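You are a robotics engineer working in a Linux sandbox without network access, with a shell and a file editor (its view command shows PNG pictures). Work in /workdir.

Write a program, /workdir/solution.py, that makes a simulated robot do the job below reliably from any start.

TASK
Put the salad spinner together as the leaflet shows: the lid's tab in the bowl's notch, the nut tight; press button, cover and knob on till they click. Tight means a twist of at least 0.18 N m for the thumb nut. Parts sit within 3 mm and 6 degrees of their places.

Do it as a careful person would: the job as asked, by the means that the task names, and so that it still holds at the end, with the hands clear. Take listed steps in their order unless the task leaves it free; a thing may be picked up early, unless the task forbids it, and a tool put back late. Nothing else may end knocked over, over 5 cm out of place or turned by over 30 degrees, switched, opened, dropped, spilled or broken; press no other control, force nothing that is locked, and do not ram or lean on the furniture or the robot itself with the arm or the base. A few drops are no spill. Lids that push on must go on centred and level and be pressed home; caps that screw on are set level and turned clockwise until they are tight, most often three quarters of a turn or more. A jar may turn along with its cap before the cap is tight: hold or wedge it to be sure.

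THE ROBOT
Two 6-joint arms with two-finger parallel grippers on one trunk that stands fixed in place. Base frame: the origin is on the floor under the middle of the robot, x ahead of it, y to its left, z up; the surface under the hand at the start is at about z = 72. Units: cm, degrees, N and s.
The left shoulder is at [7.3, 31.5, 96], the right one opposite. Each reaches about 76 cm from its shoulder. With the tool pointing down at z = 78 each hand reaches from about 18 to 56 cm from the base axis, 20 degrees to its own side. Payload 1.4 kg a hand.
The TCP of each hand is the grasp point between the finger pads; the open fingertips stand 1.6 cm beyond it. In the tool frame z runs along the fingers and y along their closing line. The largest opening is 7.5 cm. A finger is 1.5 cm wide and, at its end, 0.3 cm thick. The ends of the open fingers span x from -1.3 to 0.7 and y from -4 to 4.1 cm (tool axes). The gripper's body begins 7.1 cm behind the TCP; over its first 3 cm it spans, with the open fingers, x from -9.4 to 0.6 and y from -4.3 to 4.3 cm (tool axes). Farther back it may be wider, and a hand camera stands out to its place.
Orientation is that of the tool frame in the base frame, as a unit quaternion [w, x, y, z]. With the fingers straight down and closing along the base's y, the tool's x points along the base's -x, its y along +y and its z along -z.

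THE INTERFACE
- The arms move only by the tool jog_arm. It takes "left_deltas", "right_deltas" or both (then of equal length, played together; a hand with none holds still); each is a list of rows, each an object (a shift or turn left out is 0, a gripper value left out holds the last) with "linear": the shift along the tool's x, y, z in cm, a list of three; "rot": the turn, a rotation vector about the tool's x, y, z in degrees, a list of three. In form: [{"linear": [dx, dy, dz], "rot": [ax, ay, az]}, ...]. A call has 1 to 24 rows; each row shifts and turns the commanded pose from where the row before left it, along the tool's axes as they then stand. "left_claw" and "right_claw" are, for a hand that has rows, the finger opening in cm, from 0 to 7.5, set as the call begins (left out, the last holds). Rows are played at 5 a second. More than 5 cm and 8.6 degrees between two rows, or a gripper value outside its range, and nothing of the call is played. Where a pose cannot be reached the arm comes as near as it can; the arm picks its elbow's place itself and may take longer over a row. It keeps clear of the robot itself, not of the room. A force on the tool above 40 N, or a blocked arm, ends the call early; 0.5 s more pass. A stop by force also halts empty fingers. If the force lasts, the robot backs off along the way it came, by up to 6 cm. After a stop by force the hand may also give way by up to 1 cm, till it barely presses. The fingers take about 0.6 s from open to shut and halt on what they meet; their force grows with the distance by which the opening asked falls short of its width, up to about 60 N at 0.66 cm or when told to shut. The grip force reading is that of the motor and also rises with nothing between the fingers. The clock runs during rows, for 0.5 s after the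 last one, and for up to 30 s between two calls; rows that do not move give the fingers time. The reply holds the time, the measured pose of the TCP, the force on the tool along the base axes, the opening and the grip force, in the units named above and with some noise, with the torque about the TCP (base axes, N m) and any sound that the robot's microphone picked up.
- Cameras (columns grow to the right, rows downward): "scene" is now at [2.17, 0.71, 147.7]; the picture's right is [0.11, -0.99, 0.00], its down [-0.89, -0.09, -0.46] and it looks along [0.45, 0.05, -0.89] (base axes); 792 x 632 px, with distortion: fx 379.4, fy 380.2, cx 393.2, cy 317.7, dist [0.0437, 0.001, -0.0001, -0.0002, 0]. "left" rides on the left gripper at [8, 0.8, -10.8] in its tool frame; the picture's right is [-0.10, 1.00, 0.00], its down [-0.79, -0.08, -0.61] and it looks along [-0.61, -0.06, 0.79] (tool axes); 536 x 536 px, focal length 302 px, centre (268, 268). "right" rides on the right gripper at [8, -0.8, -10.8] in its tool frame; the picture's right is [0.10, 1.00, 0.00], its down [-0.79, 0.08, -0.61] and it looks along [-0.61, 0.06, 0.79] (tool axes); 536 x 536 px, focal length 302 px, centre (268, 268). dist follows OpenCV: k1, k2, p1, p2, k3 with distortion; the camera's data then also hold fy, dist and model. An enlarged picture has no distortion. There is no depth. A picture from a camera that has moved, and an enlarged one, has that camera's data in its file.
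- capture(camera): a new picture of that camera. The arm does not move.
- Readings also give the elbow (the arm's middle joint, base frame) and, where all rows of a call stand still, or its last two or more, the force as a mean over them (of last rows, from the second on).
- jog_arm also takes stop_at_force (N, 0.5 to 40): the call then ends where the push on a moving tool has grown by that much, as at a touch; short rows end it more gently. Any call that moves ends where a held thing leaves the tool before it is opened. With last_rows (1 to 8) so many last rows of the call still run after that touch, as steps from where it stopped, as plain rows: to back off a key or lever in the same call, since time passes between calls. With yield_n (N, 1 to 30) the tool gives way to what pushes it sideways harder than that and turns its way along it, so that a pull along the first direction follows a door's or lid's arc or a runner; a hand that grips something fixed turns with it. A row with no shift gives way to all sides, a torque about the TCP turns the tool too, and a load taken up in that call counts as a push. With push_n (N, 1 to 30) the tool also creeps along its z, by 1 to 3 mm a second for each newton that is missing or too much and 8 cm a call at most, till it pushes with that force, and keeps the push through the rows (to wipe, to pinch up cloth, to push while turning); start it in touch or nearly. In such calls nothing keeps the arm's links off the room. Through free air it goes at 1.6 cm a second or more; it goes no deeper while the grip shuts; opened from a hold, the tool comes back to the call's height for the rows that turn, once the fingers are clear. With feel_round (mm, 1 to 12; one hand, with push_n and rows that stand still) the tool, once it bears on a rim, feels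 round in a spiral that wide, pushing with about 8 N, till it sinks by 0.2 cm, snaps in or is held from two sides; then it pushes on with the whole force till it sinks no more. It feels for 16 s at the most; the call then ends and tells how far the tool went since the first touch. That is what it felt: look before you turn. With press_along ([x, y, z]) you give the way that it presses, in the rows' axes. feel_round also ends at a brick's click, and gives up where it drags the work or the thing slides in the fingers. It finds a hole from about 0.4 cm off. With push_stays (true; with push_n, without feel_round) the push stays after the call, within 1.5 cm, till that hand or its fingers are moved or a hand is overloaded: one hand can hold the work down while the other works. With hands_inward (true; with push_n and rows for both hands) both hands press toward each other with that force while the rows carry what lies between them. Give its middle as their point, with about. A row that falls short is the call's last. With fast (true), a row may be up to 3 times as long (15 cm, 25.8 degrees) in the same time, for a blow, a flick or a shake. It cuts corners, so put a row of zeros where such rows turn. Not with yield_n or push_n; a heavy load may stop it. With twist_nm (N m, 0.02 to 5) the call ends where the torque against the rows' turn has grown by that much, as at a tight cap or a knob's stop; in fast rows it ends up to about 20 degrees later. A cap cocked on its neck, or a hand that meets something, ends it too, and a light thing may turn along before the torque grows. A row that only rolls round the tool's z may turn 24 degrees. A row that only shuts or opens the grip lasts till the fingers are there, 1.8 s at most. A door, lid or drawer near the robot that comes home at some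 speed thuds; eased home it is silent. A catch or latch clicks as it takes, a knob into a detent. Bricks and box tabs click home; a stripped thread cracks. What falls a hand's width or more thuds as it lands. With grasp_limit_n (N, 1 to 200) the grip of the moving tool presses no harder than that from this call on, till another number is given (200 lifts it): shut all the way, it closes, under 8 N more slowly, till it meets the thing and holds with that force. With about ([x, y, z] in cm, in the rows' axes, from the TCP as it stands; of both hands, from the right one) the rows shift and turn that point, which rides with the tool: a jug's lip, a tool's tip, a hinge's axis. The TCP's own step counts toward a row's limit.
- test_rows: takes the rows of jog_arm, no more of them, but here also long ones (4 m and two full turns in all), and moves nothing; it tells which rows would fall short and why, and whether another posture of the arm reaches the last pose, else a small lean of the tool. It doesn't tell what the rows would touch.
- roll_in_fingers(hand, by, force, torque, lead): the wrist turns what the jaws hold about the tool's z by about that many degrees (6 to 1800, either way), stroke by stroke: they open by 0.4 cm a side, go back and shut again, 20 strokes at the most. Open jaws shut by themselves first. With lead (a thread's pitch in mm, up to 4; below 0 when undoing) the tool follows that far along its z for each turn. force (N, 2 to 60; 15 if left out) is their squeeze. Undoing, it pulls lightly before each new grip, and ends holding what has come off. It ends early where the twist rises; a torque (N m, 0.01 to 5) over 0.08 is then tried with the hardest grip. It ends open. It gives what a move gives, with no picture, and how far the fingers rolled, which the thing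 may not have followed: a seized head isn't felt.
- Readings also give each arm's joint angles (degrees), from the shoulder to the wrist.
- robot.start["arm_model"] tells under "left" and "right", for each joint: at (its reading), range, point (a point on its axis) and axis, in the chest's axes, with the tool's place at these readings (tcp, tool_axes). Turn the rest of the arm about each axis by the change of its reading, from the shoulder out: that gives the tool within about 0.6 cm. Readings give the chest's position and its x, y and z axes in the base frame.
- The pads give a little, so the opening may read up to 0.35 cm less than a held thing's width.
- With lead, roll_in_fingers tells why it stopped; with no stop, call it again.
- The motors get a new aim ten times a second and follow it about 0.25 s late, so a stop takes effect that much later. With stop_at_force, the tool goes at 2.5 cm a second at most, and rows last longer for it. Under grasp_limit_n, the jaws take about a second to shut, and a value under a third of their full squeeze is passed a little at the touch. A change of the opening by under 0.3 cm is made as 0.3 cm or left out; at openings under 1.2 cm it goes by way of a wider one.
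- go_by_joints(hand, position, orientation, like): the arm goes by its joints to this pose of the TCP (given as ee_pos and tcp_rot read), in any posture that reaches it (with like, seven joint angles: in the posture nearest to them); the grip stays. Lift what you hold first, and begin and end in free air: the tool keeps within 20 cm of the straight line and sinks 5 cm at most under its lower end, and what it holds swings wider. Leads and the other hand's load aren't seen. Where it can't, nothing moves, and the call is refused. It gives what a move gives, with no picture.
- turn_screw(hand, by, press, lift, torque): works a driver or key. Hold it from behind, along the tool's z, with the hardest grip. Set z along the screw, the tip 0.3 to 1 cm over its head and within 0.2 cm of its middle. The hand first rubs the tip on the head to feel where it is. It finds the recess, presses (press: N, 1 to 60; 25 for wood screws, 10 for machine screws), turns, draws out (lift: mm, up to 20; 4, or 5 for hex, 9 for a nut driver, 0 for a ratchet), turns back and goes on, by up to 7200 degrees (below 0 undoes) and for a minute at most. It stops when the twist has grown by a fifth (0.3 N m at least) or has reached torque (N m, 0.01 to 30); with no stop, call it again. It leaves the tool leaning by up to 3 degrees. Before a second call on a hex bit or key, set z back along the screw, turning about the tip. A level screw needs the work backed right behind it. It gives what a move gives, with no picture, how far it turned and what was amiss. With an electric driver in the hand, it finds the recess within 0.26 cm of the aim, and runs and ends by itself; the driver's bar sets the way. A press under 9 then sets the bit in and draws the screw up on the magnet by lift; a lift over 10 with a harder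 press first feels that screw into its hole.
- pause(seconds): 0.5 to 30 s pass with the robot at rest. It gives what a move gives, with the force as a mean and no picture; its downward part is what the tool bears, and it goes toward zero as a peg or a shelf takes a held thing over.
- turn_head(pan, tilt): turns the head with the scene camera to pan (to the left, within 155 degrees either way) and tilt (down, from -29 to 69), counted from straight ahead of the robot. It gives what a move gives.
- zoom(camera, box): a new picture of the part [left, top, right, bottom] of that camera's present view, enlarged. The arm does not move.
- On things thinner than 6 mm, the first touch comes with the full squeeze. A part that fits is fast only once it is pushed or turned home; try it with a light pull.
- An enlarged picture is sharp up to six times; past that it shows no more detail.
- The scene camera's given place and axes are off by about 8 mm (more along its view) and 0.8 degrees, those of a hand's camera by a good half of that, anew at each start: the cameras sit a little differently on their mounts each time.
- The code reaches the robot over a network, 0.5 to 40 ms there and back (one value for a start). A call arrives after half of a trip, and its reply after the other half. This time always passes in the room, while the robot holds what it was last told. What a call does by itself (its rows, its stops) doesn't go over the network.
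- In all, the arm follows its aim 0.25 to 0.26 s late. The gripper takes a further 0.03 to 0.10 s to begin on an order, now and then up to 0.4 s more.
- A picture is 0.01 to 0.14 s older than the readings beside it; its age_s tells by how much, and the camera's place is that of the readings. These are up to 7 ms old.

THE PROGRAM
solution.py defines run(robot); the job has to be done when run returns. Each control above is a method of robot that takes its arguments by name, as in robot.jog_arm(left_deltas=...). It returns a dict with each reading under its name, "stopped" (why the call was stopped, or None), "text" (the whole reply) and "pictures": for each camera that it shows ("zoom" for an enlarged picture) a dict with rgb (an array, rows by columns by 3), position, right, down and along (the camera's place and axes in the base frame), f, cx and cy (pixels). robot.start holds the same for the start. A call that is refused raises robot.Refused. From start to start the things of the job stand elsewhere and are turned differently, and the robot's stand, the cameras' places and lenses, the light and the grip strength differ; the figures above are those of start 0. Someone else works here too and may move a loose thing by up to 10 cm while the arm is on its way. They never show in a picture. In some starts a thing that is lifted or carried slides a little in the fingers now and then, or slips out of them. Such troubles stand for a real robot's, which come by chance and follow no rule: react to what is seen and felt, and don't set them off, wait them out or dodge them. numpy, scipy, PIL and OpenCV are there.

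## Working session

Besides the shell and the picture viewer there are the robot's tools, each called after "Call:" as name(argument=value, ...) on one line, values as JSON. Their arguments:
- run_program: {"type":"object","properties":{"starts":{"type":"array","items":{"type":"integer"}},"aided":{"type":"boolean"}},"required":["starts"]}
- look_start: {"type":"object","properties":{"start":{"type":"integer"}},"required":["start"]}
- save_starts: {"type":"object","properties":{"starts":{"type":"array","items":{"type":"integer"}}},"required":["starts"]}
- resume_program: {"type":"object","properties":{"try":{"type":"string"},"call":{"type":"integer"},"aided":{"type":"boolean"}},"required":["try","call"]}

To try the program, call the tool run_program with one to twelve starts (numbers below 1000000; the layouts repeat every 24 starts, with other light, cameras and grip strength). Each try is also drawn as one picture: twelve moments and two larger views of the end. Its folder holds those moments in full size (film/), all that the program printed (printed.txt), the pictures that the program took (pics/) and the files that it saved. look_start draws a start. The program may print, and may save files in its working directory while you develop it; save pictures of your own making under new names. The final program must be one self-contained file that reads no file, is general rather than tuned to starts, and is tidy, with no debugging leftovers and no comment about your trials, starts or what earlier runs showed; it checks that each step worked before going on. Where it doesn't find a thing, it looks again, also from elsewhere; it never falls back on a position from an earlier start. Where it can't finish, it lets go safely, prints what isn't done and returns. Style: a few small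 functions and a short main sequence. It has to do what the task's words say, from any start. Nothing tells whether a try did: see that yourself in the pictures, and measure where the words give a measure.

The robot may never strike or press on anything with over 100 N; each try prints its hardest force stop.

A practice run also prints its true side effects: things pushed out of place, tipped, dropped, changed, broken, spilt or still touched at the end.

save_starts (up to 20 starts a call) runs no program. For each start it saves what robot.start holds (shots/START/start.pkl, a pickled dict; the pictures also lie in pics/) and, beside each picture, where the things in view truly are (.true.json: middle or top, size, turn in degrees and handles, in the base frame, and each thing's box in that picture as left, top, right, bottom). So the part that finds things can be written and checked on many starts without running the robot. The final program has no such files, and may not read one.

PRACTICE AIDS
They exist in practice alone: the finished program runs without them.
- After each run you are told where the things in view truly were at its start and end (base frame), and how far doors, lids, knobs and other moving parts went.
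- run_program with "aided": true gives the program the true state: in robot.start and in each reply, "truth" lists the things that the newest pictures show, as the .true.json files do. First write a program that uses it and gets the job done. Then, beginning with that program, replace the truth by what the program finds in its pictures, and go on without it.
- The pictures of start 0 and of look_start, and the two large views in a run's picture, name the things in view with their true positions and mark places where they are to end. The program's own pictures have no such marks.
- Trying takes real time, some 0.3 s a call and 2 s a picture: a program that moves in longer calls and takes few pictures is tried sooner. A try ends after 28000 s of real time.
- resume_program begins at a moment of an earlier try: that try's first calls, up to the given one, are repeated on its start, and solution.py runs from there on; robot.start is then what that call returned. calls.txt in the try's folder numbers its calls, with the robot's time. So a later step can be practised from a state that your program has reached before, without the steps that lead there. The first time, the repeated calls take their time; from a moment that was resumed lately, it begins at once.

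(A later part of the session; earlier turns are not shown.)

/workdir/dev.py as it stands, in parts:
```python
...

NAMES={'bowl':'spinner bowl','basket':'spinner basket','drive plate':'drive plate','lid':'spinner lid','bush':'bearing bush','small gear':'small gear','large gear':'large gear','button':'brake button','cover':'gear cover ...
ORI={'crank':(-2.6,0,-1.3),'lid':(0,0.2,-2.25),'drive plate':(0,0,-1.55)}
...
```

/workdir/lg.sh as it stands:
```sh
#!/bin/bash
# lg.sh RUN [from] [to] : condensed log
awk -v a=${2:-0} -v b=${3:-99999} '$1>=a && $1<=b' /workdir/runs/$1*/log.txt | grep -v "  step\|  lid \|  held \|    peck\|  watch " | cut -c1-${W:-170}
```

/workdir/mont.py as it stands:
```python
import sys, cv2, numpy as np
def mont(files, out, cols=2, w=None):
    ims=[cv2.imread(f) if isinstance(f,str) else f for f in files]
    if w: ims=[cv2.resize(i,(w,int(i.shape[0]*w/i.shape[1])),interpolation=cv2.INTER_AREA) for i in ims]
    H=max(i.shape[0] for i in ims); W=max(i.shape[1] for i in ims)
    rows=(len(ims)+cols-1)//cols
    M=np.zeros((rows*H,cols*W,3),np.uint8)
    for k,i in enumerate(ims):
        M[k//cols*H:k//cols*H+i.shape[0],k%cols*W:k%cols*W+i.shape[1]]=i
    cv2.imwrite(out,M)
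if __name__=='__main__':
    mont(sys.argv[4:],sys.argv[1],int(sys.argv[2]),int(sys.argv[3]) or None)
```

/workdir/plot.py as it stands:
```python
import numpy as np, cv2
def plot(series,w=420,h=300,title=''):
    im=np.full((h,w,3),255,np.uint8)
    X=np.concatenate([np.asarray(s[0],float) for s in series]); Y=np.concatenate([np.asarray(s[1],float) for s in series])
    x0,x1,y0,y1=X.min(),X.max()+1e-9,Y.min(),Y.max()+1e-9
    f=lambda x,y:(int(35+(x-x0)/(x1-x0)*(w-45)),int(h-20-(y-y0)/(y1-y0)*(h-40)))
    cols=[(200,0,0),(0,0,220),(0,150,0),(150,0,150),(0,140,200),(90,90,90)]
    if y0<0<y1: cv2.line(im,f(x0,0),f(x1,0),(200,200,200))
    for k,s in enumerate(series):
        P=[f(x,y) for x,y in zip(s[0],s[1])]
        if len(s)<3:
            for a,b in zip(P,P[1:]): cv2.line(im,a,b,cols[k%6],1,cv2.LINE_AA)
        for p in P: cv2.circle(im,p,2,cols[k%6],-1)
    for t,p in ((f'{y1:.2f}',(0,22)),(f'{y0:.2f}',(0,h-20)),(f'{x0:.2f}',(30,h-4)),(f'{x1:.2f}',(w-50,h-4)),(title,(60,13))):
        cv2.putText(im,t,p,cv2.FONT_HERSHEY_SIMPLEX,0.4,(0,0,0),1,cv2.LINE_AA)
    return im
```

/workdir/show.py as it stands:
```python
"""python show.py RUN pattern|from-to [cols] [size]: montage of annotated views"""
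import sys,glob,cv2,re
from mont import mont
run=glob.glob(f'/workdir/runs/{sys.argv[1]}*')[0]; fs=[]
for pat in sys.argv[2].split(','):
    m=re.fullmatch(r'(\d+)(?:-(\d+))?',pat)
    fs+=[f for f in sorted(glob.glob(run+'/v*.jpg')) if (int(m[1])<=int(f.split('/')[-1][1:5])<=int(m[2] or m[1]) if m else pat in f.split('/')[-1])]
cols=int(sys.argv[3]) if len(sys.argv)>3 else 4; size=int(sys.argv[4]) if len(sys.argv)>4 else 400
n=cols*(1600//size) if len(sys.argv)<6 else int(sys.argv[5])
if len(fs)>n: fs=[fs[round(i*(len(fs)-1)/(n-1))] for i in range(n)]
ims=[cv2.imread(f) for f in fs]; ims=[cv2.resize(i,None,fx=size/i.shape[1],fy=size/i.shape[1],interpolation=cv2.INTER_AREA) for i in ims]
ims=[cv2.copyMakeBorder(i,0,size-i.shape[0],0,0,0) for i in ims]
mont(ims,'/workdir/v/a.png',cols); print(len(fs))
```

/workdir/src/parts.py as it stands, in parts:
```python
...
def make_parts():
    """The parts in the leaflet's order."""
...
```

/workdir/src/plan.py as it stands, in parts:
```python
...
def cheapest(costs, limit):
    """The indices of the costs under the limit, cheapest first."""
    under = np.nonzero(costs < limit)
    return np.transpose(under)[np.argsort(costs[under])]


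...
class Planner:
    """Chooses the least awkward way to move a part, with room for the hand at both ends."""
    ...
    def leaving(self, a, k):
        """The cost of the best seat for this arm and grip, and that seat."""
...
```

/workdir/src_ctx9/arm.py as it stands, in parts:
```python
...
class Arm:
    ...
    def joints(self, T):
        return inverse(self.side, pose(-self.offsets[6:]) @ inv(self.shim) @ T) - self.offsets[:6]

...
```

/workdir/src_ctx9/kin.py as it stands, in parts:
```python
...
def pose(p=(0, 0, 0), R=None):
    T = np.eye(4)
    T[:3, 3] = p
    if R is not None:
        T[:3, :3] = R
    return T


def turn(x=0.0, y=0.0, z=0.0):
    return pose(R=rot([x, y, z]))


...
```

```bash
cd /workdir && cat dev.py | head -60; cat > an50.py <<'E'
from dev import *
class A(Arm):
    def __init__(s,side): s.side=side; s.offsets=np.zeros(9); s.shim=np.eye(4)
arms=[A('left'),A('right')]; P=make_parts()
def lean(G): return np.degrees(np.arccos(-G[2,2]))
for x,y,spin in [(55,8,0),(55,3,0),(55,-2,0),(55,-7,0),(55,-7,4),(55,-7,-10),(55,-12,0),(60,-7,0),(57,-7,0),(57,-7,-15),(60,-7,-15),(60,-7,15),(57,-6,15),(57.5,-9,-15)]:
    P['bowl'].pose=pose([x,y,72])@turn(z=-90+spin)
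    line='%s %s %s: '%(x,y,spin)
    for n,p in list(P.items())[1:]:
        seat=P[p.mate].pose@pose(p.seat); goals=[seat@turn(z=a) for a in range(0,360,30 if n=='drive plate' else p.period or 15)]
        if n=='cover': goals=[seat]
        if n=='crank': goals=[seat]
        obs=[(q.shape,q.pose,0.5 if q.name in('bowl','basket') else None) for q in list(P.values())[:list(P).index(n)]]
        pl=Planner(arms,p,goals,obs,np.array([2,0,147.]))
        best=(np.inf,)
        for a,s,k in cheapest(pl.seating,30):
            if pl.seating[a,s,k]>best[0]: break
            c,T=pl.leaving(a,k)
            if c<best[0]: best=(c,a,k,T)
        if n in('cover',): line+=' %s %.1f %s'%(n,best[0],'' if len(best)==1 else '%s lean %.0f q %s'%(arms[best[1]].side,lean(best[3]@pl.grips[best[2]]),arms[best[1]].joints(best[3]@pl.grips[best[2]]).round()))
        else: line+=' %s %.1f'%(n[:5],best[0])
        p.pose=seat
    print(line)
E
python an50.py
```

```text
import pickle,sys,glob,json,time,os
_src=lambda *n:exec(compile(''.join(open(f'/workdir/src/{k}.py').read() for k in n),'src','exec'),globals())
_src('kin','vis')
from mont import mont
from plot import plot
np.set_printoptions(precision=2,suppress=True,linewidth=200)
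def draw(view,items,blockers=(),k=1.0,txt=None,flip=False,gain=1.0):
    im=cv2.resize(np.clip(view.rgb[:,:,::-1]*float(gain),0,255).astype(np.uint8),None,fx=k,fy=k,interpolation=cv2.INTER_CUBIC if k>1 else cv2.INTER_AREA)
    for n,(sh,T) in enumerate(items):
        P,_=outline(view,sh,T,[x for m,x in enumerate(items) if m!=n]+list(blockers),900)
        for u in (view.project(apply(T,P))[0]+0.5)*k-0.5: cv2.circle(im,(int(u[0]*16),int(u[1]*16)),10,[(255,0,0),(255,0,255),(255,255,0),(0,0,255)][n%4],-1,cv2.LINE_AA,4)
    if flip: im=im[::-1,::-1].copy()
    if txt: cv2.putText(im,txt,(3,14),0,0.45,(0,0,0),3); cv2.putText(im,txt,(3,14),0,0.45,(255,255,255),1)
    return im
def surveys(): return {int(f.split('start')[1].split('/')[0]):pickle.load(open(f,'rb')) for f in sorted(glob.glob('/workdir/runs/01[012]_start*/log.pkl'))}

NAMES={'bowl':'spinner bowl','basket':'spinner basket','drive plate':'drive plate','lid':'spinner lid','bush':'bearing bush','small gear':'small gear','large gear':'large gear','button':'brake button','cover':'gear cover','crank':'crank arm','nut':'thumb nut','knob':'crank knob'}
ORI={'crank':(-2.6,0,-1.3),'lid':(0,0.2,-2.25),'drive plate':(0,0,-1.55)}
def true_poses(n,t):
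    o=pose(ORI.get(n,(0,0,-t['size'][2]/2))); y=t.get('yaw',-90)
    if not t.get('tilt'): return [pose(t['centre'])@turn(z=y)@o]
    out=[]
    for a in range(0,360,15):
        R=turn(z=a)@turn(y=t['tilt']); b=np.arange(0,360,2.0)
        e=[abs(wrap(np.degrees(np.arctan2(*(R@turn(z=k))[1::-1,0]))-y)) for k in b]
        out.append(pose(t['centre'])@R@turn(z=b[np.argmin(e)])@o)
    return out
def load_run(run):
    """views of a run: dict call -> (View, record)"""
    d=glob.glob(f'/workdir/runs/{run}*')[0]; calls=[int(l.split()[0]) for l in open(d+'/calls.txt') if l.split()[-1]=='zoom']
    pics=sorted(glob.glob(d+'/pics/*_zoom.png'),key=lambda f:int(f.split('/')[-1].split('_')[0])); m=dict(zip(calls[::-1],pics[::-1]))
    recs={r['call']:r for r in pickle.load(open(d+'/views.pkl','rb'))}
    def get(call):
        r=recs[call]; return View(dict(rgb=cv2.imread(m[call])[:,:,::-1],f=r['f'],cx=r['centre'][0]+0.5,cy=r['centre'][1]+0.5),r['camera']),r
    return recs,get
def state(run,name): return pickle.load(open(glob.glob(f'/workdir/runs/{run}*/ck_{name}.pkl')[0],'rb'))
def dp(T): return '(%.2f %.2f %.2f t%.1f y%.1f)' % (*T[:3, 3], tilt(T), yaw_of(T))
_src('models','parts','survey','arm','plan')
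55 8 0:  baske 0.0 drive 0.0 lid 0.0 bush 0.0 small 0.0 large 0.0 butto 0.0 cover 3.8 left lean 45 q [-17.  57. -35. -38. -43. -67.] crank 0.0 nut 0.0 knob 0.0
55 3 0:  baske 0.0 drive 0.0 lid 0.0 bush 0.0 small 0.0 large 0.0 butto 0.0 cover 4.0 right lean 55 q [ 21.  59. -32. -53.  50.  56.] crank 0.0 nut 0.0 knob 0.0
55 -2 0:  baske 0.0 drive 0.0 lid 0.0 bush 0.0 small 0.0 large 0.0 butto 0.0 cover 3.8 right lean 50 q [ 17.  57. -32. -44.  47.  64.] crank 0.0 nut 0.0 knob 0.0
55 -7 0:  baske 0.0 drive 0.0 lid 0.0 bush 0.1 small 0.0 large 0.0 butto 0.0 cover 3.7 right lean 45 q [ 13.  56. -33. -35.  44.  72.] crank 0.0 nut 0.0 knob 0.0
55 -7 4:  baske 0.0 drive 0.0 lid 0.0 bush 0.0 small 0.0 large 0.0 butto 0.0 cover 5.6 right lean 40 q [  7.  64. -37. -29.  40. -93.] crank 0.0 nut 0.0 knob 0.0
55 -7 -10:  baske 0.0 drive 0.0 lid 0.0 bush 0.0 small 0.0 large 0.0 butto 0.0 cover 2.0 right lean 35 q [ 17.  51. -28. -41.  31.  58.] crank 0.0 nut 0.0 knob 0.0
55 -12 0:  baske 0.0 drive 0.0 lid 0.0 bush 0.4 small 0.0 large 0.0 butto 0.0 cover 3.9 right lean 40 q [  9.  55. -34. -29.  39.  78.] crank 0.0 nut 0.0 knob 0.0
60 -7 0:  baske 0.0 drive 0.0 lid 0.0 bush 0.4 small 0.0 large 0.0 butto 0.0 cover 18.6 right lean 70 q [  6.  72. -52. -36.  69.  72.] crank 0.0 nut 0.0 knob 0.0
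57 -7 0:  baske 0.0 drive 0.0 lid 0.0 bush 0.2 small 0.0 large 0.0 butto 0.0 cover 6.4 right lean 55 q [ 10.  61. -38. -37.  54.  73.] crank 0.0 nut 0.0 knob 0.0
57 -7 -15:  baske 0.0 drive 0.0 lid 0.0 bush 0.2 small 0.0 large 0.0 butto 0.0 cover 1.9 right lean 35 q [ 17.  54. -33. -42.  29.  53.] crank 0.0 nut 0.0 knob 0.0
60 -7 -15:  baske 0.0 drive 0.0 lid 0.0 bush 0.4 small 0.0 large 0.0 butto 0.1 cover 2.8 right lean 50 q [ 12.  55. -28. -55.  43.  52.] crank 0.0 nut 0.0 knob 0.0
60 -7 15:  baske 0.0 drive 0.0 lid 0.0 bush 0.2 small 0.0 large 0.0 butto 0.0 cover inf  crank 0.0 nut 0.0 knob 0.0
57 -6 15:  baske 0.0 drive 0.0 lid 0.0 bush 0.1 small 0.0 large 0.0 butto 0.0 cover 3.3 left lean 55 q [-29.  62. -37. -69. -36. -31.] crank 0.0 nut 0.0 knob 0.0
57.5 -9 -15:  baske 0.0 drive 0.0 lid 0.0 bush 0.4 small 0.0 large 0.0 butto 0.0 cover 2.1 right lean 35 q [ 14.  54. -33. -40.  30.  55.] crank 0.0 nut 0.0 knob 0.0
```

```bash
cd /workdir && ./lg.sh 052_start47 95 140; ./lg.sh 052_start44 140 215; grep -h "INSPECT \(basket\|drive\|lid\)" runs/052_start*/log.txt | awk '{print $4,$5,$6,$(NF-5),$(NF-4),$(NF-3),$(NF-2),$(NF-1),$NF}' | sort | cut -c1-80 | column -c 200; python show.py 052_start47 '115-131' 3 520
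```

```text
  98  102   PECK basket 9.00 to [-0.49  0.08  7.54 -0.78 -2.87  0.23]
 103  105   align [-0.1  -0.23 -0.08 -1.48 -0.36 -0.39]
 105  106   align [ 0.28 -0.11  0.08 -0.91 -0.76 -1.4 ]
 107  107   align [-0.12  0.04 -0.02 -0.42  0.34 -2.21]
 110  108   PECK basket 1.90 to [-0.5   0.07  1.33 -0.38  0.85 -2.26]
 112  109   align [-0.38 -0.08 -0.7  -1.1   0.99 -0.49]
 114  110   align [-0.08  0.12  0.08 -0.61 -0.27 -0.87]
 117  112   PECK basket 1.90 to [-0.29  0.16  1.37 -0.49  0.04 -0.97]
 119  113   down [-0.18  0.16  0.71 -0.5   0.08 -1.01]
 119  113 == checkpoint down basket real 210 cpu 32
 127  125   INSPECT basket 0.55 (51.50 2.58 75.29 t2.7 y30.9) [2.1  2.31 2.65] yaw 0.32
 127  125   MISHAP basket it does not sit right
 128  125   track bowl 0.79 [ 0.05 -0.09 -0.19  0.01 -0.39 -0.  ]
 128  125   mark (53.63 2.77 72.08 t0.1 y-88.2)
 129  125   refind basket 0.58 (51.82 2.64 74.91 t2.2 y31.6)
 131  125   find basket [57.  3. 76.] 0.85 (53.57 2.82 72.95 t0.0 y0.9)
 131  125   STOPPED the basket is out of reach
 141  148 == checkpoint held drive plate real 236 cpu 40
 148  158   align [-0.02  0.28  0.34 -0.63 -0.29  0.08]
 150  159   align [-0.01  0.12  0.06 -0.95 -0.08 -0.27]
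 155  162   PECK drive plate 2.30 to [-0.2   0.16  1.51 -0.76  0.01 -0.46]
 157  163   align [-0.18  0.14  0.16 -0.79  0.19 -0.49]
 159  164   align [-0.06  0.   -0.05 -1.01  0.03 -0.81]
 167  169   PECK drive plate 0.80 to [ 0.14 -0.01  0.41 -1.   -0.56 -0.81]
 169  170   align [-0.16  0.06 -0.38 -0.91  0.62 -0.93]
 171  171   align [-0.02  0.    0.   -1.03 -0.1  -0.86]
 176  174   PECK drive plate 0.80 to [ 0.09 -0.04  0.36 -1.18 -0.3  -0.71]
 181  177   down [ 0.42 -0.02  0.46 -1.22 -1.14 -0.63]
 181  177 == checkpoint down drive plate real 269 cpu 42
 189  189   INSPECT drive plate 0.79 (59.37 -7.08 81.03 t2.4 y90.7) [0.41 0.3  2.41] yaw -0.55
 189  189   MISHAP drive plate it does not sit right
 190  189   track basket 0.45 [ 0.34  0.13  0.34 -0.02  0.31 -0.  ]
 191  189   track basket 0.38 [-3.05  0.56  5.18  0.06  0.02 -0.  ]
 192  189   refind drive plate 0.79 (59.37 -7.08 81.02 t2.4 y90.7)
 192  189   plan drive plate right home cost 0.02 q [ 23.87  51.57 -21.74 -69.01   1.83   4.55] [ 23.72  53.08 -24.93 -64.96   2.67   4.8 ] grip [-0.33  0.57  2.29]
 197  201   sight drive plate 0.75 (59.50 -7.46 81.03 t3.1 y92.5) [ 0.12 -0.38  0.01  0.41 -0.58  1.79]
 201  207   sight drive plate 0.69 (59.54 -7.61 81.02 t3.2 y92.5) [ 0.04 -0.15 -0.01  0.02 -0.11  0.03]
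 205  210   sight drive plate 0.69 (59.42 -7.48 81.01 t3.1 y92.5) [-0.12  0.13 -0.01  0.09  0.06 -0.  ]
 209  215   at grip [ 0.12  0.05  0.03  0.77 -2.03  0.21]
 211  218   gripped 1.48 want 1.54 [ 0.08  0.01 -0.1   0.86 -1.91  0.2 ]
 213  220 == checkpoint held drive plate real 307 cpu 49
6bash: column: command not found
```

View /workdir/v/a.png

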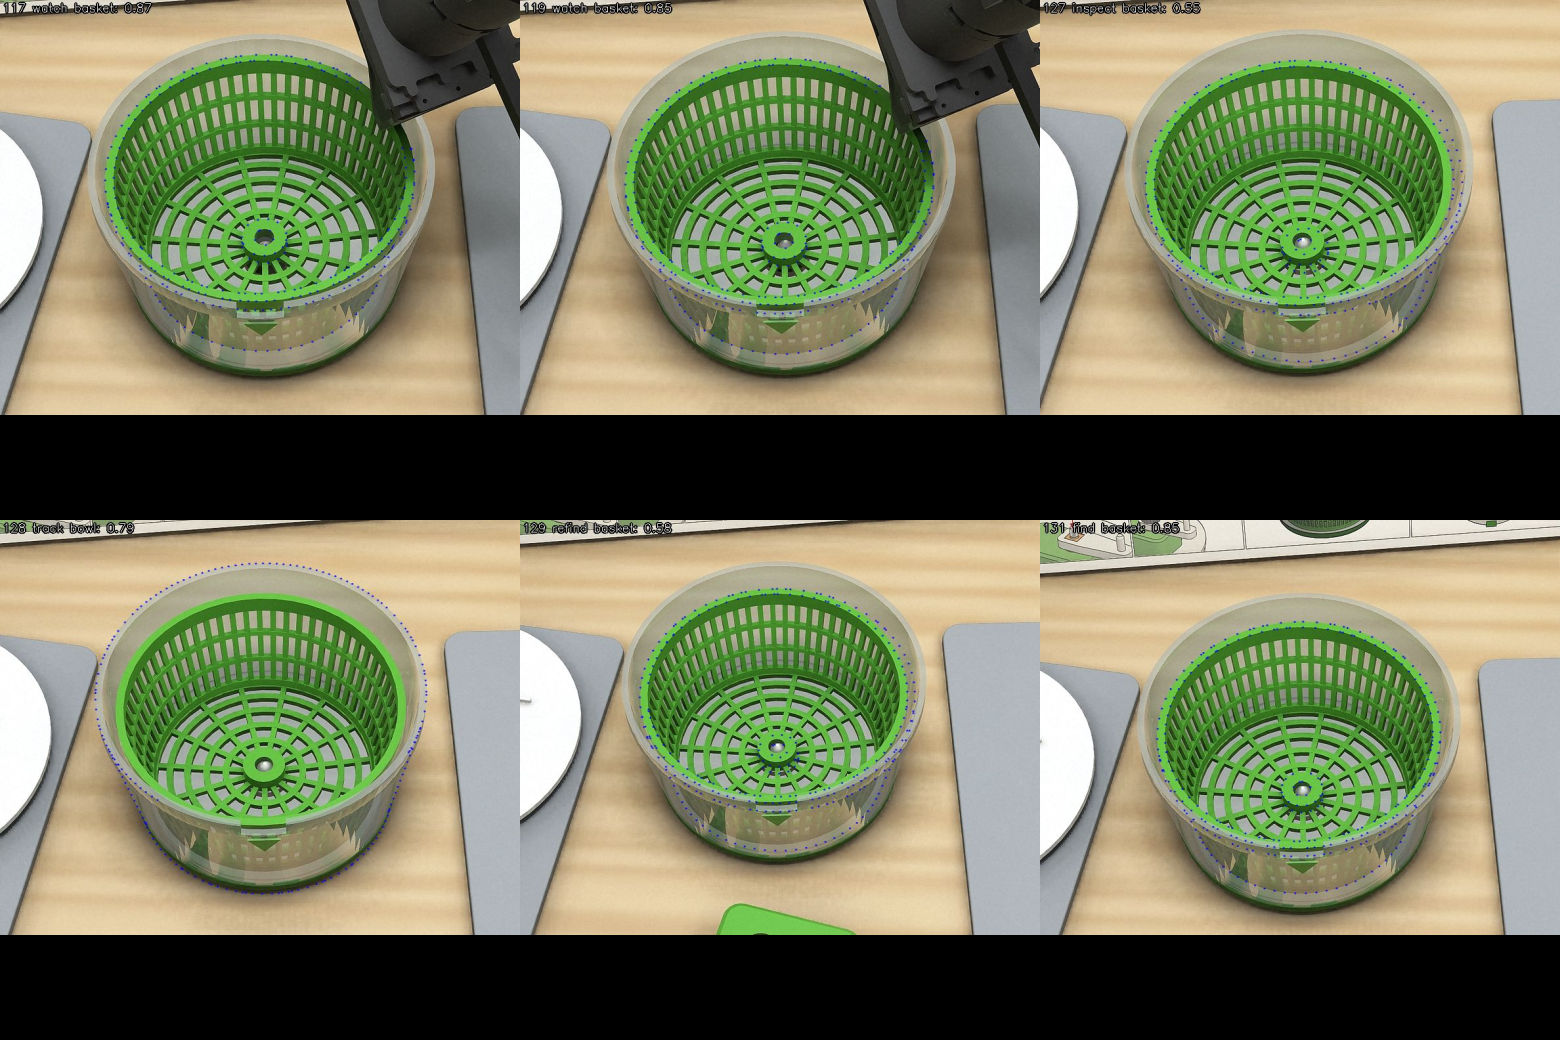

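```bash
cd /workdir && W=230 ./lg.sh 052_start26 268 350; python show.py 052_start26 '290-346' 4 400 16
```

```text
 269  261   INSPECT lid 0.83 (54.45 3.07 82.27 t0.0 y-87.8) [0.06 0.01 0.12] yaw 1.05
 269  261 == checkpoint lid real 367 cpu 55
 270  261   track lid 0.82 [ 0.04  0.02 -0.    0.14  0.12  1.09]
 271  261   refind bush 0.91 (38.04 30.06 72.74 t30.6 y-0.8)
 272  261   plan bush left to (31.50 -5.50 72.80 t0.0 y-45.0) cost 1.80 q [  -0.88   23.53   52.84 -104.49    0.34   -0.22] [-51.37  64.21 -30.61 -31.2   -1.77   6.65] grip [0.2  0.   2.14]
 276  272   sight bush 0.88 (37.94 30.40 71.93 t29.9 y-0.6) [-0.02  0.4  -1.    1.11  0.71  0.67]
 280  276   sight bush 0.90 (38.19 30.37 72.11 t30.1 y-4.5) [ 0.25 -0.02  0.18 -0.09 -0.2  -0.06]
 284  279   sight bush 0.86 (38.24 30.29 72.14 t30.2 y-0.0) [ 0.06 -0.08  0.03 -0.29 -0.09 -0.17]
 286  281   at grip [ 0.03 -0.04  0.01  0.48 -0.19 -0.43]
 288  284   gripped 3.08 want 3.20 [ 0.1  -0.05  0.02  0.41 -0.31 -0.46]
 291  286 == checkpoint held bush real 388 cpu 60
 300  299   laid (31.64 -5.73 72.26 t1.0 y-45.4) lowest 72.25
 308  312   track lid 0.82 [-0.    0.   -0.    0.    0.23 -0.05]
 309  312   refind bush 0.96 (31.94 -5.64 72.23 t0.5 y-47.8)
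 309  312   plan bush left home cost 0.28 q [-52.23  41.02  19.83 -88.45   0.48   4.23] [-26.4   54.9  -31.02 -50.67  -9.4  -14.19] grip [-0.55  0.    2.05]
 314  324   sight bush 0.93 (31.64 -5.51 71.67 t0.2 y-47.7) [-0.24  0.11 -0.74  0.45 -0.1  -0.  ]
 318  328   sight bush 0.82 (31.49 -5.67 71.79 t0.3 y-52.0) [-0.15 -0.16  0.12  0.18  0.02 -0.  ]
 322  330   sight bush 0.79 (31.63 -5.87 72.00 t0.6 y-46.1) [ 0.14 -0.2   0.21 -0.6   0.15  0.  ]
 323  331   at grip [-0.09  0.05 -0.08  0.74  0.26  0.75]
 325  335   gripped 3.06 want 3.20 [-0.28  0.04 -0.2   0.69  0.74  0.84]
 328  337 == checkpoint held bush real 419 cpu 63
 333  344    REPLY go_by_joints ['stopped (left hand): the held thing left the tool; the commanded pose is now the measured one']
 333  344   MISHAP bush the left arm stopped (left hand): the held thing left the tool; the commanded pose is now the measured one
 341  356   track lid 0.81 [ 0.   -0.   -0.    0.15  0.13  0.06]
 342  356   refind bush 0.26 (54.30 0.83 85.67 t2.5 y-41.5)
 344  356   find bush [66.3 61.8 73.2] 0.42 (66.41 63.38 70.71 t50.4 y0.1)
 345  356   find bush [65.4  0.9 73.2] 0.69 (57.28 0.16 82.08 t9.3 y2.3)
 346  356   STOPPED the bush is out of reach
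12
```

View /workdir/v/a.png

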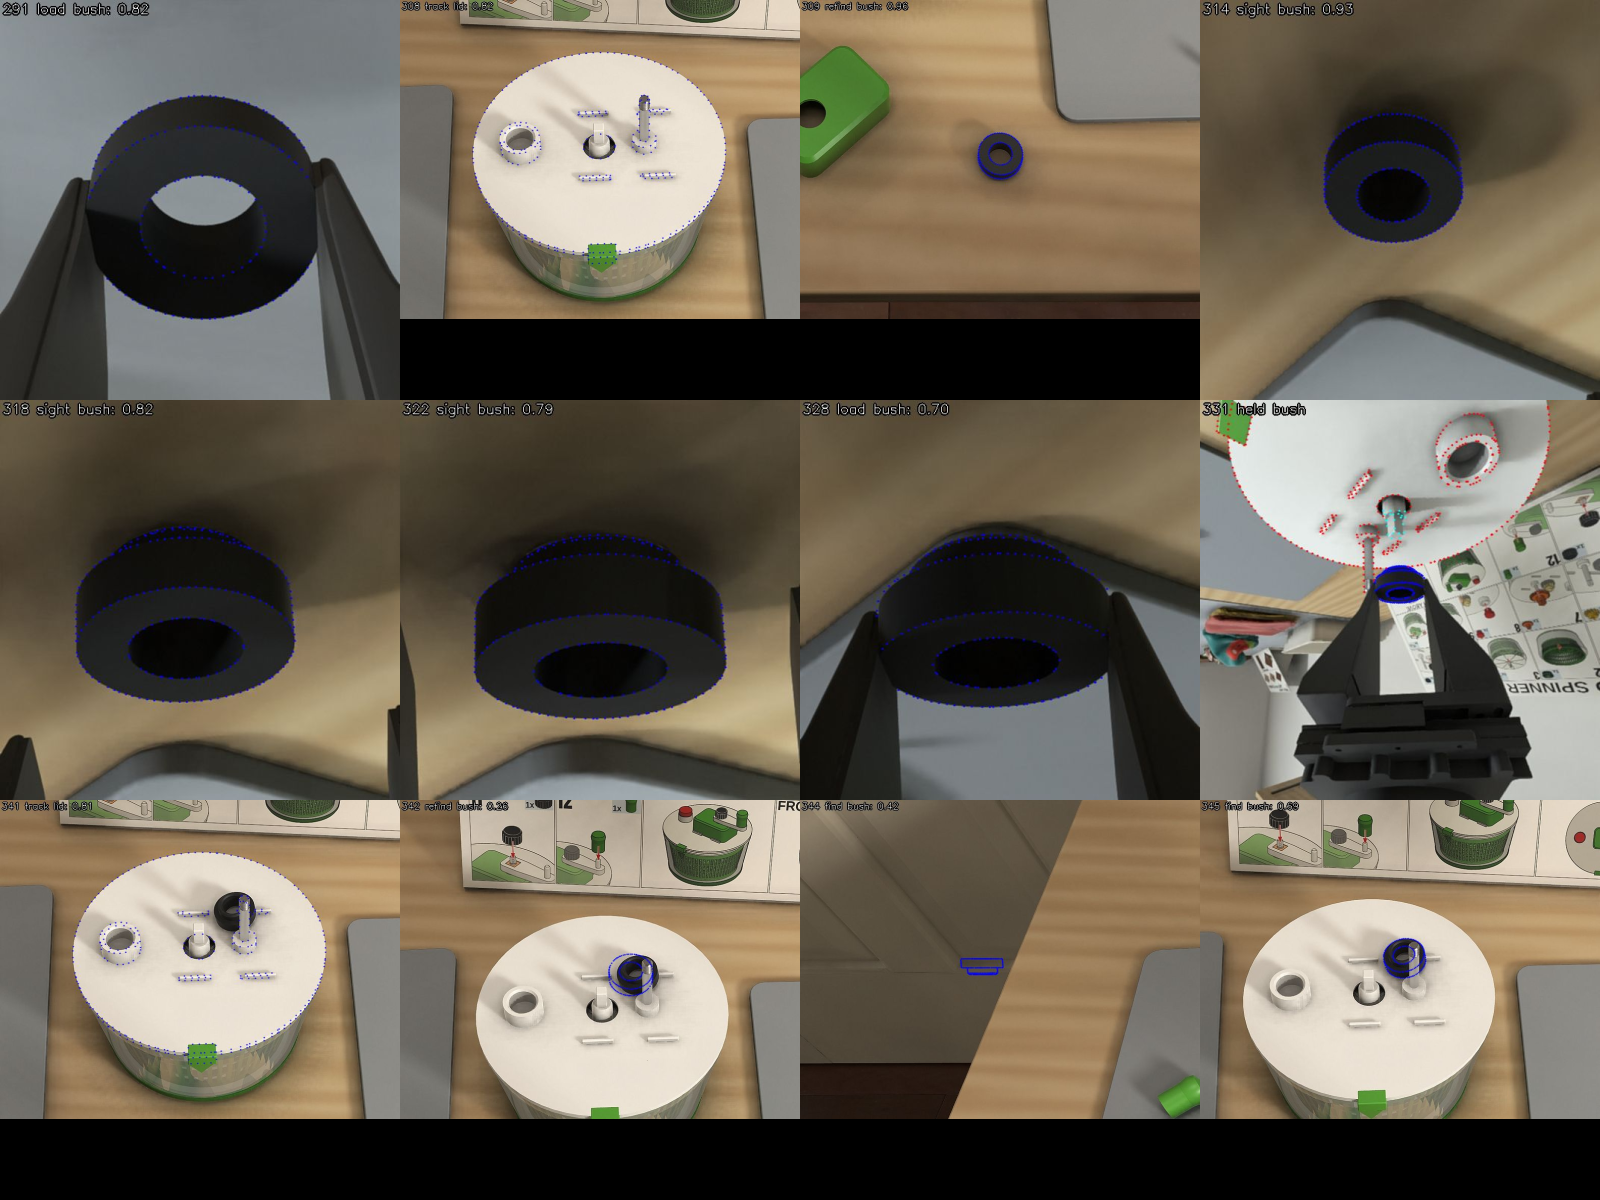

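```bash
cd /workdir && W=200 ./lg.sh 052_start54 335 470; python show.py 052_start54 '340-400' 4 400 12
```

```text
 335  347 == checkpoint small gear real 427 cpu 66
 336  347   track lid 0.83 [ 0.   -0.   -0.   -0.11  0.01 -0.17]
 337  347   refind large gear 0.81 (35.53 30.43 73.09 t13.3 y75.9)
 337  347   plan large gear right home cost 2.57 q [ 62.71  74.53 -39.76 -86.46  13.57  30.36] [ 29.84  34.1   11.4  -96.72 -10.52  -7.08] grip [-0.84 -0.22  2.39]
 342  362   sight large gear 0.83 (35.75 30.85 72.96 t13.3 y75.9) [ 0.16  0.36  0.01  0.75 -0.01  0.07]
 346  368   sight large gear 0.85 (36.04 30.72 73.03 t13.3 y75.8) [ 0.28 -0.13  0.07  0.24 -0.01 -0.11]
 349  370   sight large gear 0.86 (35.95 30.67 72.89 t13.3 y75.7) [-0.08 -0.05 -0.14 -0.17 -0.   -0.08]
 353  374   at grip [ 0.04 -0.06 -0.14  1.09 -0.39  0.45]
 355  377   gripped 1.89 want 2.04 [-0.05 -0.11 -0.26  1.   -0.2   0.47]
 358  379 == checkpoint held large gear real 458 cpu 73
 366  390   align [-0.16 -0.03  0.09 -0.4   0.25 -0.44]
 368  390   align [-0.09 -0.09 -0.03 -0.37  0.22 -0.7 ]
 370  392   align [-0.03  0.01 -0.03 -0.39  0.01 -0.14]
 382  400   PECK large gear 4.63 to [-0.01  0.02  4.56  0.42 -0.66 12.44]
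 384  402   align [-0.12  0.27 -0.01  0.19  0.45  3.1 ]
 386  403   align [ 0.06 -0.07  0.18  0.82 -0.75  0.34]
 398  411   PECK large gear 4.63 to [ 0.12 -0.04  4.6   1.01 -3.34 -0.46]
 400  412   align [-0.    0.04 -0.34 -0.13  0.85 -1.08]
 402  413   align [-0.14  0.1  -0.13 -0.53  0.95 -0.74]
 404  414   align [-0.19  0.06 -0.08 -1.09  1.01 -0.35]
 406  415   align [ 0.01 -0.    0.12 -1.47  0.48 -0.11]
 418  423   PECK large gear 4.63 to [ 0.05  0.04  4.69 -1.97 -2.4  -2.05]
 420  425   align [-0.04  0.13 -0.33 -0.98  0.63 -0.4 ]
 422  426   align [-0.07 -0.01 -0.16 -1.65  0.6  -0.05]
 434  434   PECK large gear 4.63 to [ 0.03  0.05  4.65 -2.54 -2.83 -6.26]
 436  436   align [-0.35 -0.4   0.01 -0.91 -0.3  -2.87]
 438  437   align [-0.04 -0.09  0.4  -1.52 -0.92 -0.07]
 440  438   align [-0.05 -0.    0.   -0.98 -0.65 -0.48]
 452  447   PECK large gear 4.63 to [-0.03  0.09  4.69 -2.9  -4.88  0.87]
 454  449   align [ 0.15  0.08  0.4   0.33 -1.94  2.41]
 456  450   align [-0.22 -0.   -0.2   1.58 -1.17  0.55]
 458  450   align [-0.05  0.01 -0.28  1.98 -1.79  0.16]
 460  452   align [-0.05  0.02 -0.2   1.97 -1.89  0.12]
12
```

View /workdir/v/a.png

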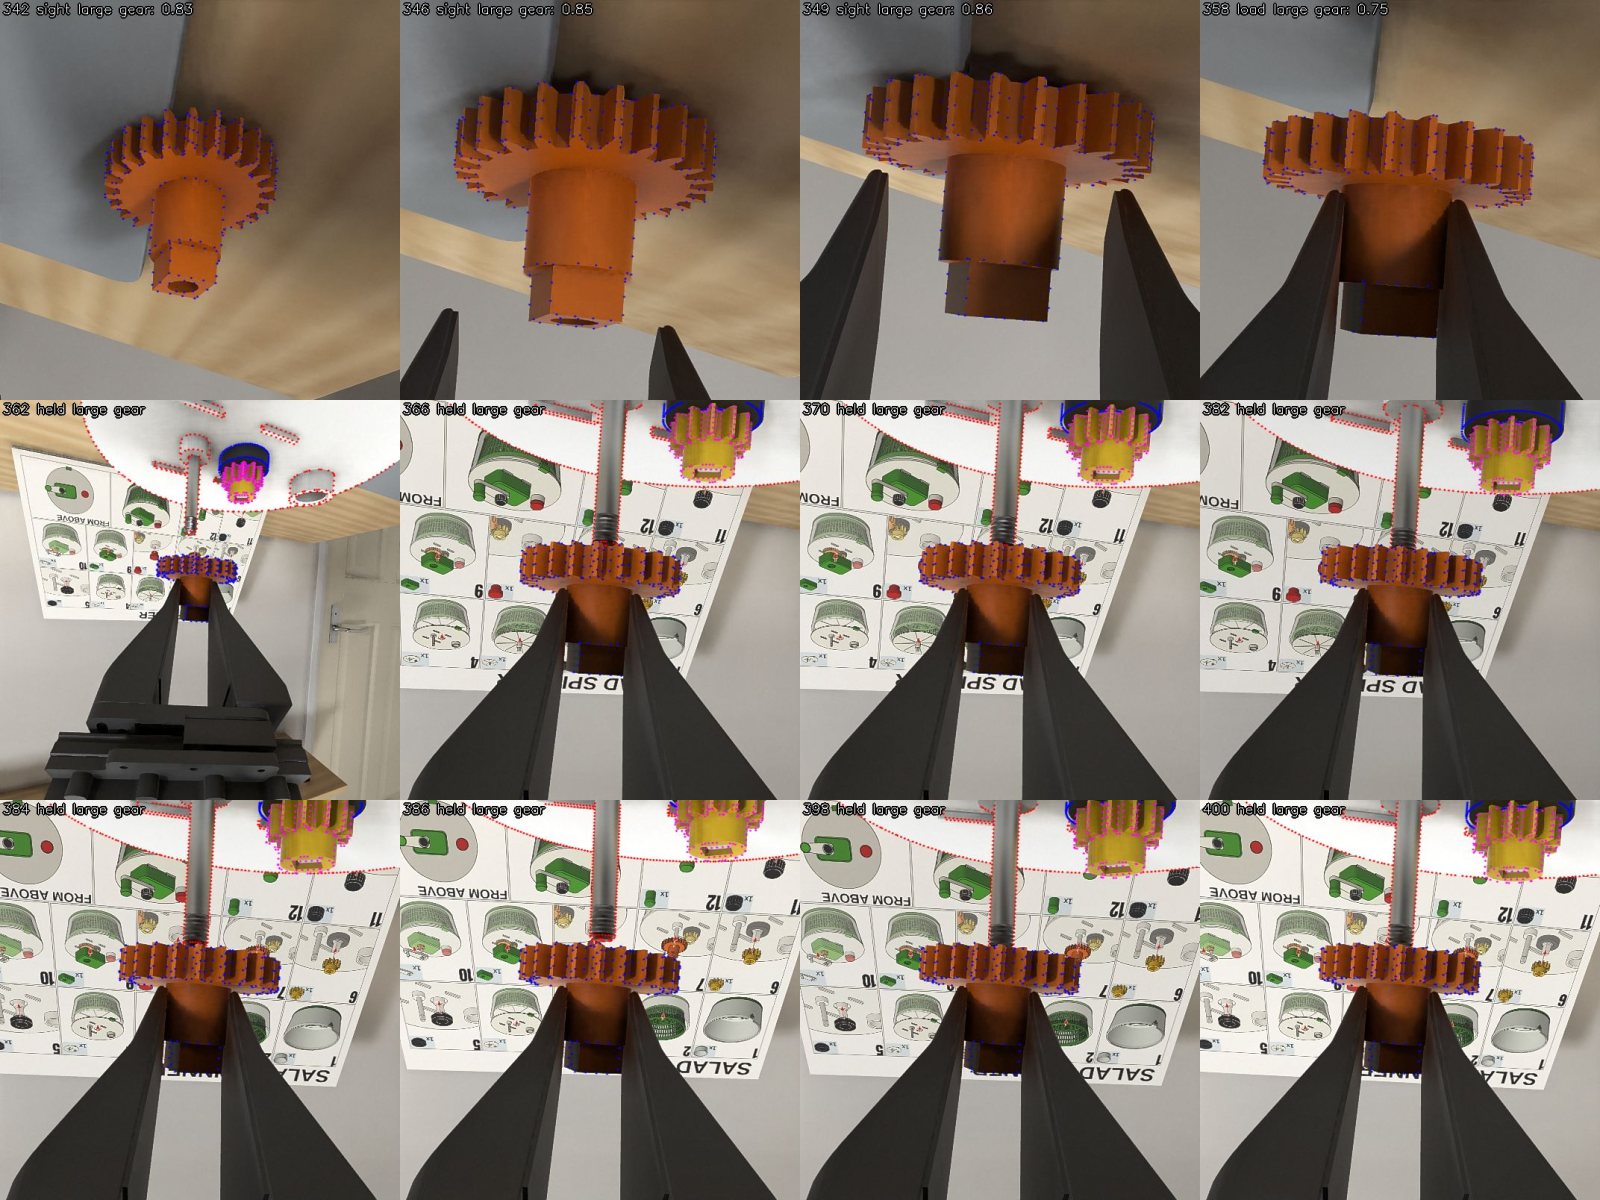

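```bash
cd /workdir && cat an32.py; python an32.py 052_start54 368 400; grep -n "  lid \|  held " runs/052_start54/log.txt | awk '$2>=358 && $2<=470' | cut -c1-150 | head -50
```

```text
from dev import *
import sys
m=pickle.load(open(glob.glob(f'/workdir/runs/{sys.argv[1]}*/moves.pkl')[0],'rb'))
for r in m:
    if any(int(a)<=r['call']<=int(b) for a,b in zip(sys.argv[2::2],sys.argv[3::2])):
        T=forward(r['side'],r['q'])
        print(r['call'],r['side'][0],'aim',r['aim'].round(1),'q',r['q'].round(1),'tcp',T[:3,3].round(1),'cam',apply(T,(8,0,-10.8)).round(1),'F',r['ft_force'],r['grip_width'])
369 r aim [ 29.6  27.3  11.8 -95.6  -9.1  -4.7] q [ 29.7  27.6  11.9 -94.2 -10.   -5.6] tcp [54.  -5.5 91.1] cam [41.3 -9.7 90.7] F [-0.8, 1.1, -0.2] 1.89
371 r aim [ 29.6  29.3  11.7 -94.4 -10.   -5.5] q [ 29.6  27.9  11.9 -94.3  -9.8  -5.5] tcp [54.1 -5.5 90.9] cam [41.3 -9.8 90.5] F [-0.7, -0.5, 0.5] 1.89
372 r aim [ 29.6  29.6  11.7 -94.4 -10.   -5.5] q [ 29.6  28.1  12.  -94.4  -9.9  -5.5] tcp [54.1 -5.5 90.7] cam [41.3 -9.8 90.3] F [-1.5, -0.3, 1.3] 1.89
373 r aim [ 29.6  29.9  11.7 -94.4 -10.   -5.5] q [ 29.6  28.1  12.  -94.4  -9.9  -5.5] tcp [54.  -5.5 90.6] cam [41.3 -9.7 90.3] F [-2.4, -1.2, 2.4] 1.89
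374 r aim [ 29.6  30.2  11.7 -96.  -10.   -5.5] q [ 29.6  28.1  12.  -94.4  -9.9  -5.5] tcp [54.1 -5.5 90.6] cam [41.3 -9.8 90.3] F [-3.8, -1.4, 3.2] 1.89
375 r aim [ 29.6  30.5  11.7 -96.3 -10.   -5.5] q [ 29.6  28.2  12.  -94.5  -9.9  -5.5] tcp [54.1 -5.5 90.6] cam [41.3 -9.7 90.2] F [-4.8, -3.2, 4.4] 1.89
376 r aim [ 29.6  30.8  11.7 -96.5 -10.   -5.5] q [ 29.6  28.2  12.  -94.7 -10.   -5.5] tcp [54.1 -5.5 90.6] cam [41.3 -9.7 90.2] F [-5.0, -3.1, 3.8] 1.89
377 r aim [ 29.6  31.1  11.7 -96.8 -10.   -5.5] q [ 29.6  28.4  12.  -95.  -10.1  -5.5] tcp [54.2 -5.5 90.6] cam [41.4 -9.7 90.2] F [-5.8, -3.4, 6.2] 1.86
378 r aim [ 29.5  30.4  11.8 -96.7 -10.1  -5.4] q [ 29.6  28.4  11.9 -95.  -10.2  -5.5] tcp [54.2 -5.5 90.6] cam [41.5 -9.7 90.2] F [-4.4, -2.2, 3.7] 1.86
379 r aim [ 29.5  30.5  11.8 -96.7 -10.2  -5.4] q [ 29.6  28.4  11.9 -95.  -10.2  -5.5] tcp [54.2 -5.5 90.6] cam [41.5 -9.7 90.2] F [-4.3, -2.2, 4.2] 1.86
380 r aim [ 29.5  30.5  11.8 -96.8 -10.2  -5.4] q [ 29.6  28.4  11.9 -95.  -10.2  -5.5] tcp [54.3 -5.5 90.6] cam [41.5 -9.7 90.2] F [-3.4, -2.9, 3.6] 1.86
381 r aim [ 29.5  30.5  11.7 -96.7 -10.2  -5.4] q [ 29.6  28.4  11.9 -95.  -10.2  -5.5] tcp [54.3 -5.5 90.6] cam [41.5 -9.7 90.2] F [-4.2, -2.8, 3.9] 1.86
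383 r aim [ 32.7  26.2  11.7 -95.2 -22.3 -15.6] q [ 32.5  28.2  11.7 -94.8 -19.7 -13.4] tcp [53.9 -5.1 91.1] cam [40.6 -7.1 90.3] F [2.5, 2.2, -1.4] 1.86
385 r aim [ 32.4  29.7  11.6 -96.6 -22.3 -16.7] q [ 32.3  28.4  11.8 -95.3 -21.4 -15.7] tcp [54.1 -5.4 91.2] cam [40.8 -6.8 90.2] F [-1.6, -1.1, 0.4] 1.86
387 r aim [ 32.3  30.2  11.6 -95.5 -21.4 -15.7] q [ 32.3  28.9  11.8 -95.3 -21.3 -15.9] tcp [54.1 -5.4 90.7] cam [40.7 -6.8 89.8] F [-1.9, -0.5, 1.1] 1.86
388 r aim [ 32.3  30.5  11.6 -95.5 -21.4 -15.7] q [ 32.2  29.   11.8 -95.3 -21.3 -15.9] tcp [54.1 -5.5 90.6] cam [40.8 -6.8 89.8] F [-1.5, -1.3, 1.7] 1.86
389 r aim [ 32.3  30.8  11.6 -95.5 -21.4 -15.7] q [ 32.3  29.   11.8 -95.3 -21.3 -15.9] tcp [54.1 -5.4 90.6] cam [40.8 -6.8 89.7] F [-3.5, -1.9, 3.0] 1.86
390 r aim [ 32.3  31.1  11.6 -96.9 -21.4 -15.7] q [ 32.3  29.   11.8 -95.3 -21.3 -15.9] tcp [54.1 -5.4 90.6] cam [40.8 -6.8 89.7] F [-5.0, -1.6, 3.9] 1.86
391 r aim [ 32.3  31.4  11.6 -97.1 -21.4 -15.7] q [ 32.3  29.1  11.8 -95.4 -21.3 -15.9] tcp [54.1 -5.4 90.6] cam [40.8 -6.8 89.7] F [-4.7, -1.5, 4.4] 1.86
392 r aim [ 32.3  31.7  11.6 -97.4 -21.4 -15.7] q [ 32.3  29.1  11.8 -95.4 -21.3 -15.9] tcp [54.1 -5.4 90.6] cam [40.8 -6.7 89.7] F [-5.9, -2.7, 4.5] 1.86
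393 r aim [ 32.3  32.   11.6 -97.6 -21.4 -15.7] q [ 32.3  29.3  11.8 -95.8 -21.6 -15.8] tcp [54.3 -5.4 90.5] cam [40.9 -6.8 89.6] F [-7.2, -2.3, 6.9] 1.86
394 r aim [ 32.2  31.5  11.6 -97.5 -21.6 -15.8] q [ 32.2  29.3  11.8 -95.8 -21.7 -15.8] tcp [54.3 -5.5 90.6] cam [40.9 -6.8 89.6] F [-4.6, -3.1, 4.4] 1.86
395 r aim [ 32.2  31.5  11.6 -97.6 -21.7 -15.8] q [ 32.2  29.3  11.8 -95.8 -21.7 -15.8] tcp [54.3 -5.5 90.6] cam [40.9 -6.8 89.6] F [-4.2, -3.1, 4.2] 1.86
396 r aim [ 32.2  31.5  11.6 -97.6 -21.7 -15.8] q [ 32.2  29.2  11.8 -95.8 -21.7 -15.8] tcp [54.3 -5.5 90.6] cam [40.9 -6.8 89.6] F [-5.0, -2.4, 3.8] 1.86
397 r aim [ 32.1  31.5  11.6 -97.6 -21.7 -15.8] q [ 32.2  29.3  11.8 -95.8 -21.7 -15.8] tcp [54.3 -5.5 90.6] cam [40.9 -6.8 89.6] F [-5.0, -2.0, 3.3] 1.86
399 r aim [ 32.1  26.6  11.6 -94.3 -19.7 -11.8] q [ 32.2  28.8  11.7 -95.4 -20.6 -13.1] tcp [54.2 -5.4 90.9] cam [40.9 -7.3 89.9] F [2.7, 1.5, -1.8] 1.86
214: 358  379   held 0.75 [-0.05  0.14  0.28 -0.32 -0.66 -1.81] opening 1.89
216: 362  387   lid 0.80 [ 0.09 -0.3  -0.15 -0.23 -0.23 -0.36]
217: 366  390   lid 0.79 [ 0.03  0.07 -0.03 -0.14  0.12  0.02]
218: 366  390   held 0.77 [ 0.   -0.   -0.   -0.07  0.06 -0.18] opening 1.89
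220: 368  390   lid 0.72 [-0.03  0.06 -0.    0.15  0.03 -0.  ]
221: 368  390   held 0.79 [ 0.    0.   -0.    0.    0.02  0.02] opening 1.89
223: 370  392   lid 0.79 [ 0.05  0.04  0.11 -0.   -0.   -0.  ]
224: 370  392   held 0.77 [ 0.   -0.    0.   -0.01 -0.01 -0.07] opening 1.89
226: 382  400   lid 0.76 [ 0.09 -0.08 -0.1  -0.01  0.04  0.03]
227: 382  400   held 0.64 [-0.11 -0.02  0.   -0.73  2.64 12.8 ] opening 1.86
229: 384  402   lid 0.77 [ 0.    0.17  0.16  0.03 -0.04  0.01]
230: 384  402   held 0.73 [ 0.    0.   -0.   -0.08  0.01 -0.04] opening 1.86
232: 386  403   lid 0.76 [-0.08 -0.15 -0.13 -0.04  0.22  0.01]
233: 386  403   held 0.71 [-0.   -0.   -0.   -0.04  0.08  0.  ] opening 1.86
235: 398  411   lid 0.75 [ 0.12 -0.19 -0.06  0.01  0.07  0.02]
236: 398  411   held 0.69 [-0.01  0.   -0.    0.07  0.5  -0.31] opening 1.86
238: 400  412   lid 0.75 [ 0.08  0.04  0.24 -0.02 -0.09 -0.  ]
239: 400  412   held 0.69 [-0.   -0.    0.   -0.05 -0.   -0.07] opening 1.86
241: 402  413   lid 0.75 [ 0.09 -0.03  0.    0.04 -0.    0.03]
242: 402  413   held 0.70 [-0.   -0.    0.    0.02 -0.01 -0.04] opening 1.86
244: 404  414   lid 0.74 [ 0.04  0.04 -0.08 -0.06  0.04  0.02]
245: 404  414   held 0.70 [-0.   -0.    0.   -0.03 -0.04 -0.01] opening 1.86
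247: 406  415   lid 0.78 [-0.01 -0.02  0.01  0.03  0.06  0.01]
248: 406  415   held 0.69 [0.   0.   0.   0.01 0.03 0.01] opening 1.86
250: 418  423   lid 0.80 [ 0.08 -0.2  -0.23 -0.1  -0.27  4.06]
251: 418  423   held 0.71 [-0.   -0.   -0.   -0.02  0.08 -0.17] opening 1.86
253: 420  425   lid 0.76 [ 0.03 -0.03  0.26  0.11 -0.09 -0.  ]
254: 420  425   held 0.71 [-0.   -0.    0.   -0.05  0.03 -0.04] opening 1.86
256: 422  426   lid 0.80 [ 0.01  0.05  0.04 -0.11 -0.04 -0.  ]
257: 422  426   held 0.70 [ 0.    0.    0.   -0.02 -0.08  0.02] opening 1.86
259: 434  434   lid 0.85 [ 0.11 -0.29 -0.27  0.06  0.1   2.71]
260: 434  434   held 0.73 [-0.   -0.    0.    0.06  0.05 -0.15] opening 1.86
262: 436  436   lid 0.72 [ 0.18 -0.05  0.37  0.06 -0.1   0.03]
263: 436  436   held 0.71 [-0.   -0.   -0.   -0.02  0.06 -0.03] opening 1.86
265: 438  437   lid 0.82 [-0.07  0.07 -0.33 -0.05  0.21  0.01]
266: 438  437   held 0.73 [ 0.    0.    0.   -0.06 -0.04 -0.03] opening 1.86
268: 440  438   lid 0.78 [ 0.02 -0.02  0.    0.1   0.02  0.  ]
269: 440  438   held 0.73 [-0.    0.    0.    0.03  0.01  0.01] opening 1.84
271: 452  447   lid 0.76 [ 0.66 -0.47 -0.1  -0.16  0.18  2.93]
272: 452  447   held 0.75 [-0.   -0.    0.    0.    0.07 -0.12] opening 1.84
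274: 454  449   lid 0.82 [ 0.03 -0.12  0.07  0.15 -0.07 -0.  ]
275: 454  449   held 0.72 [-0.   -0.   -0.   -0.04  0.12 -0.1 ] opening 1.84
277: 456  450   lid 0.82 [-0.02  0.02 -0.07 -0.06  0.11  0.01]
278: 456  450   held 0.71 [-0.    0.   -0.    0.02  0.    0.06] opening 1.84
280: 458  450   lid 0.80 [ 0.06  0.03  0.21  0.12 -0.11  0.  ]
281: 458  450   held 0.72 [ 0.   -0.    0.   -0.02 -0.04 -0.03] opening 1.84
283: 460  452   lid 0.80 [ 0.03 -0.03  0.1  -0.02 -0.06 -0.01]
284: 460  452   held 0.71 [-0.   -0.   -0.   -0.03  0.01 -0.02] opening 1.84
```

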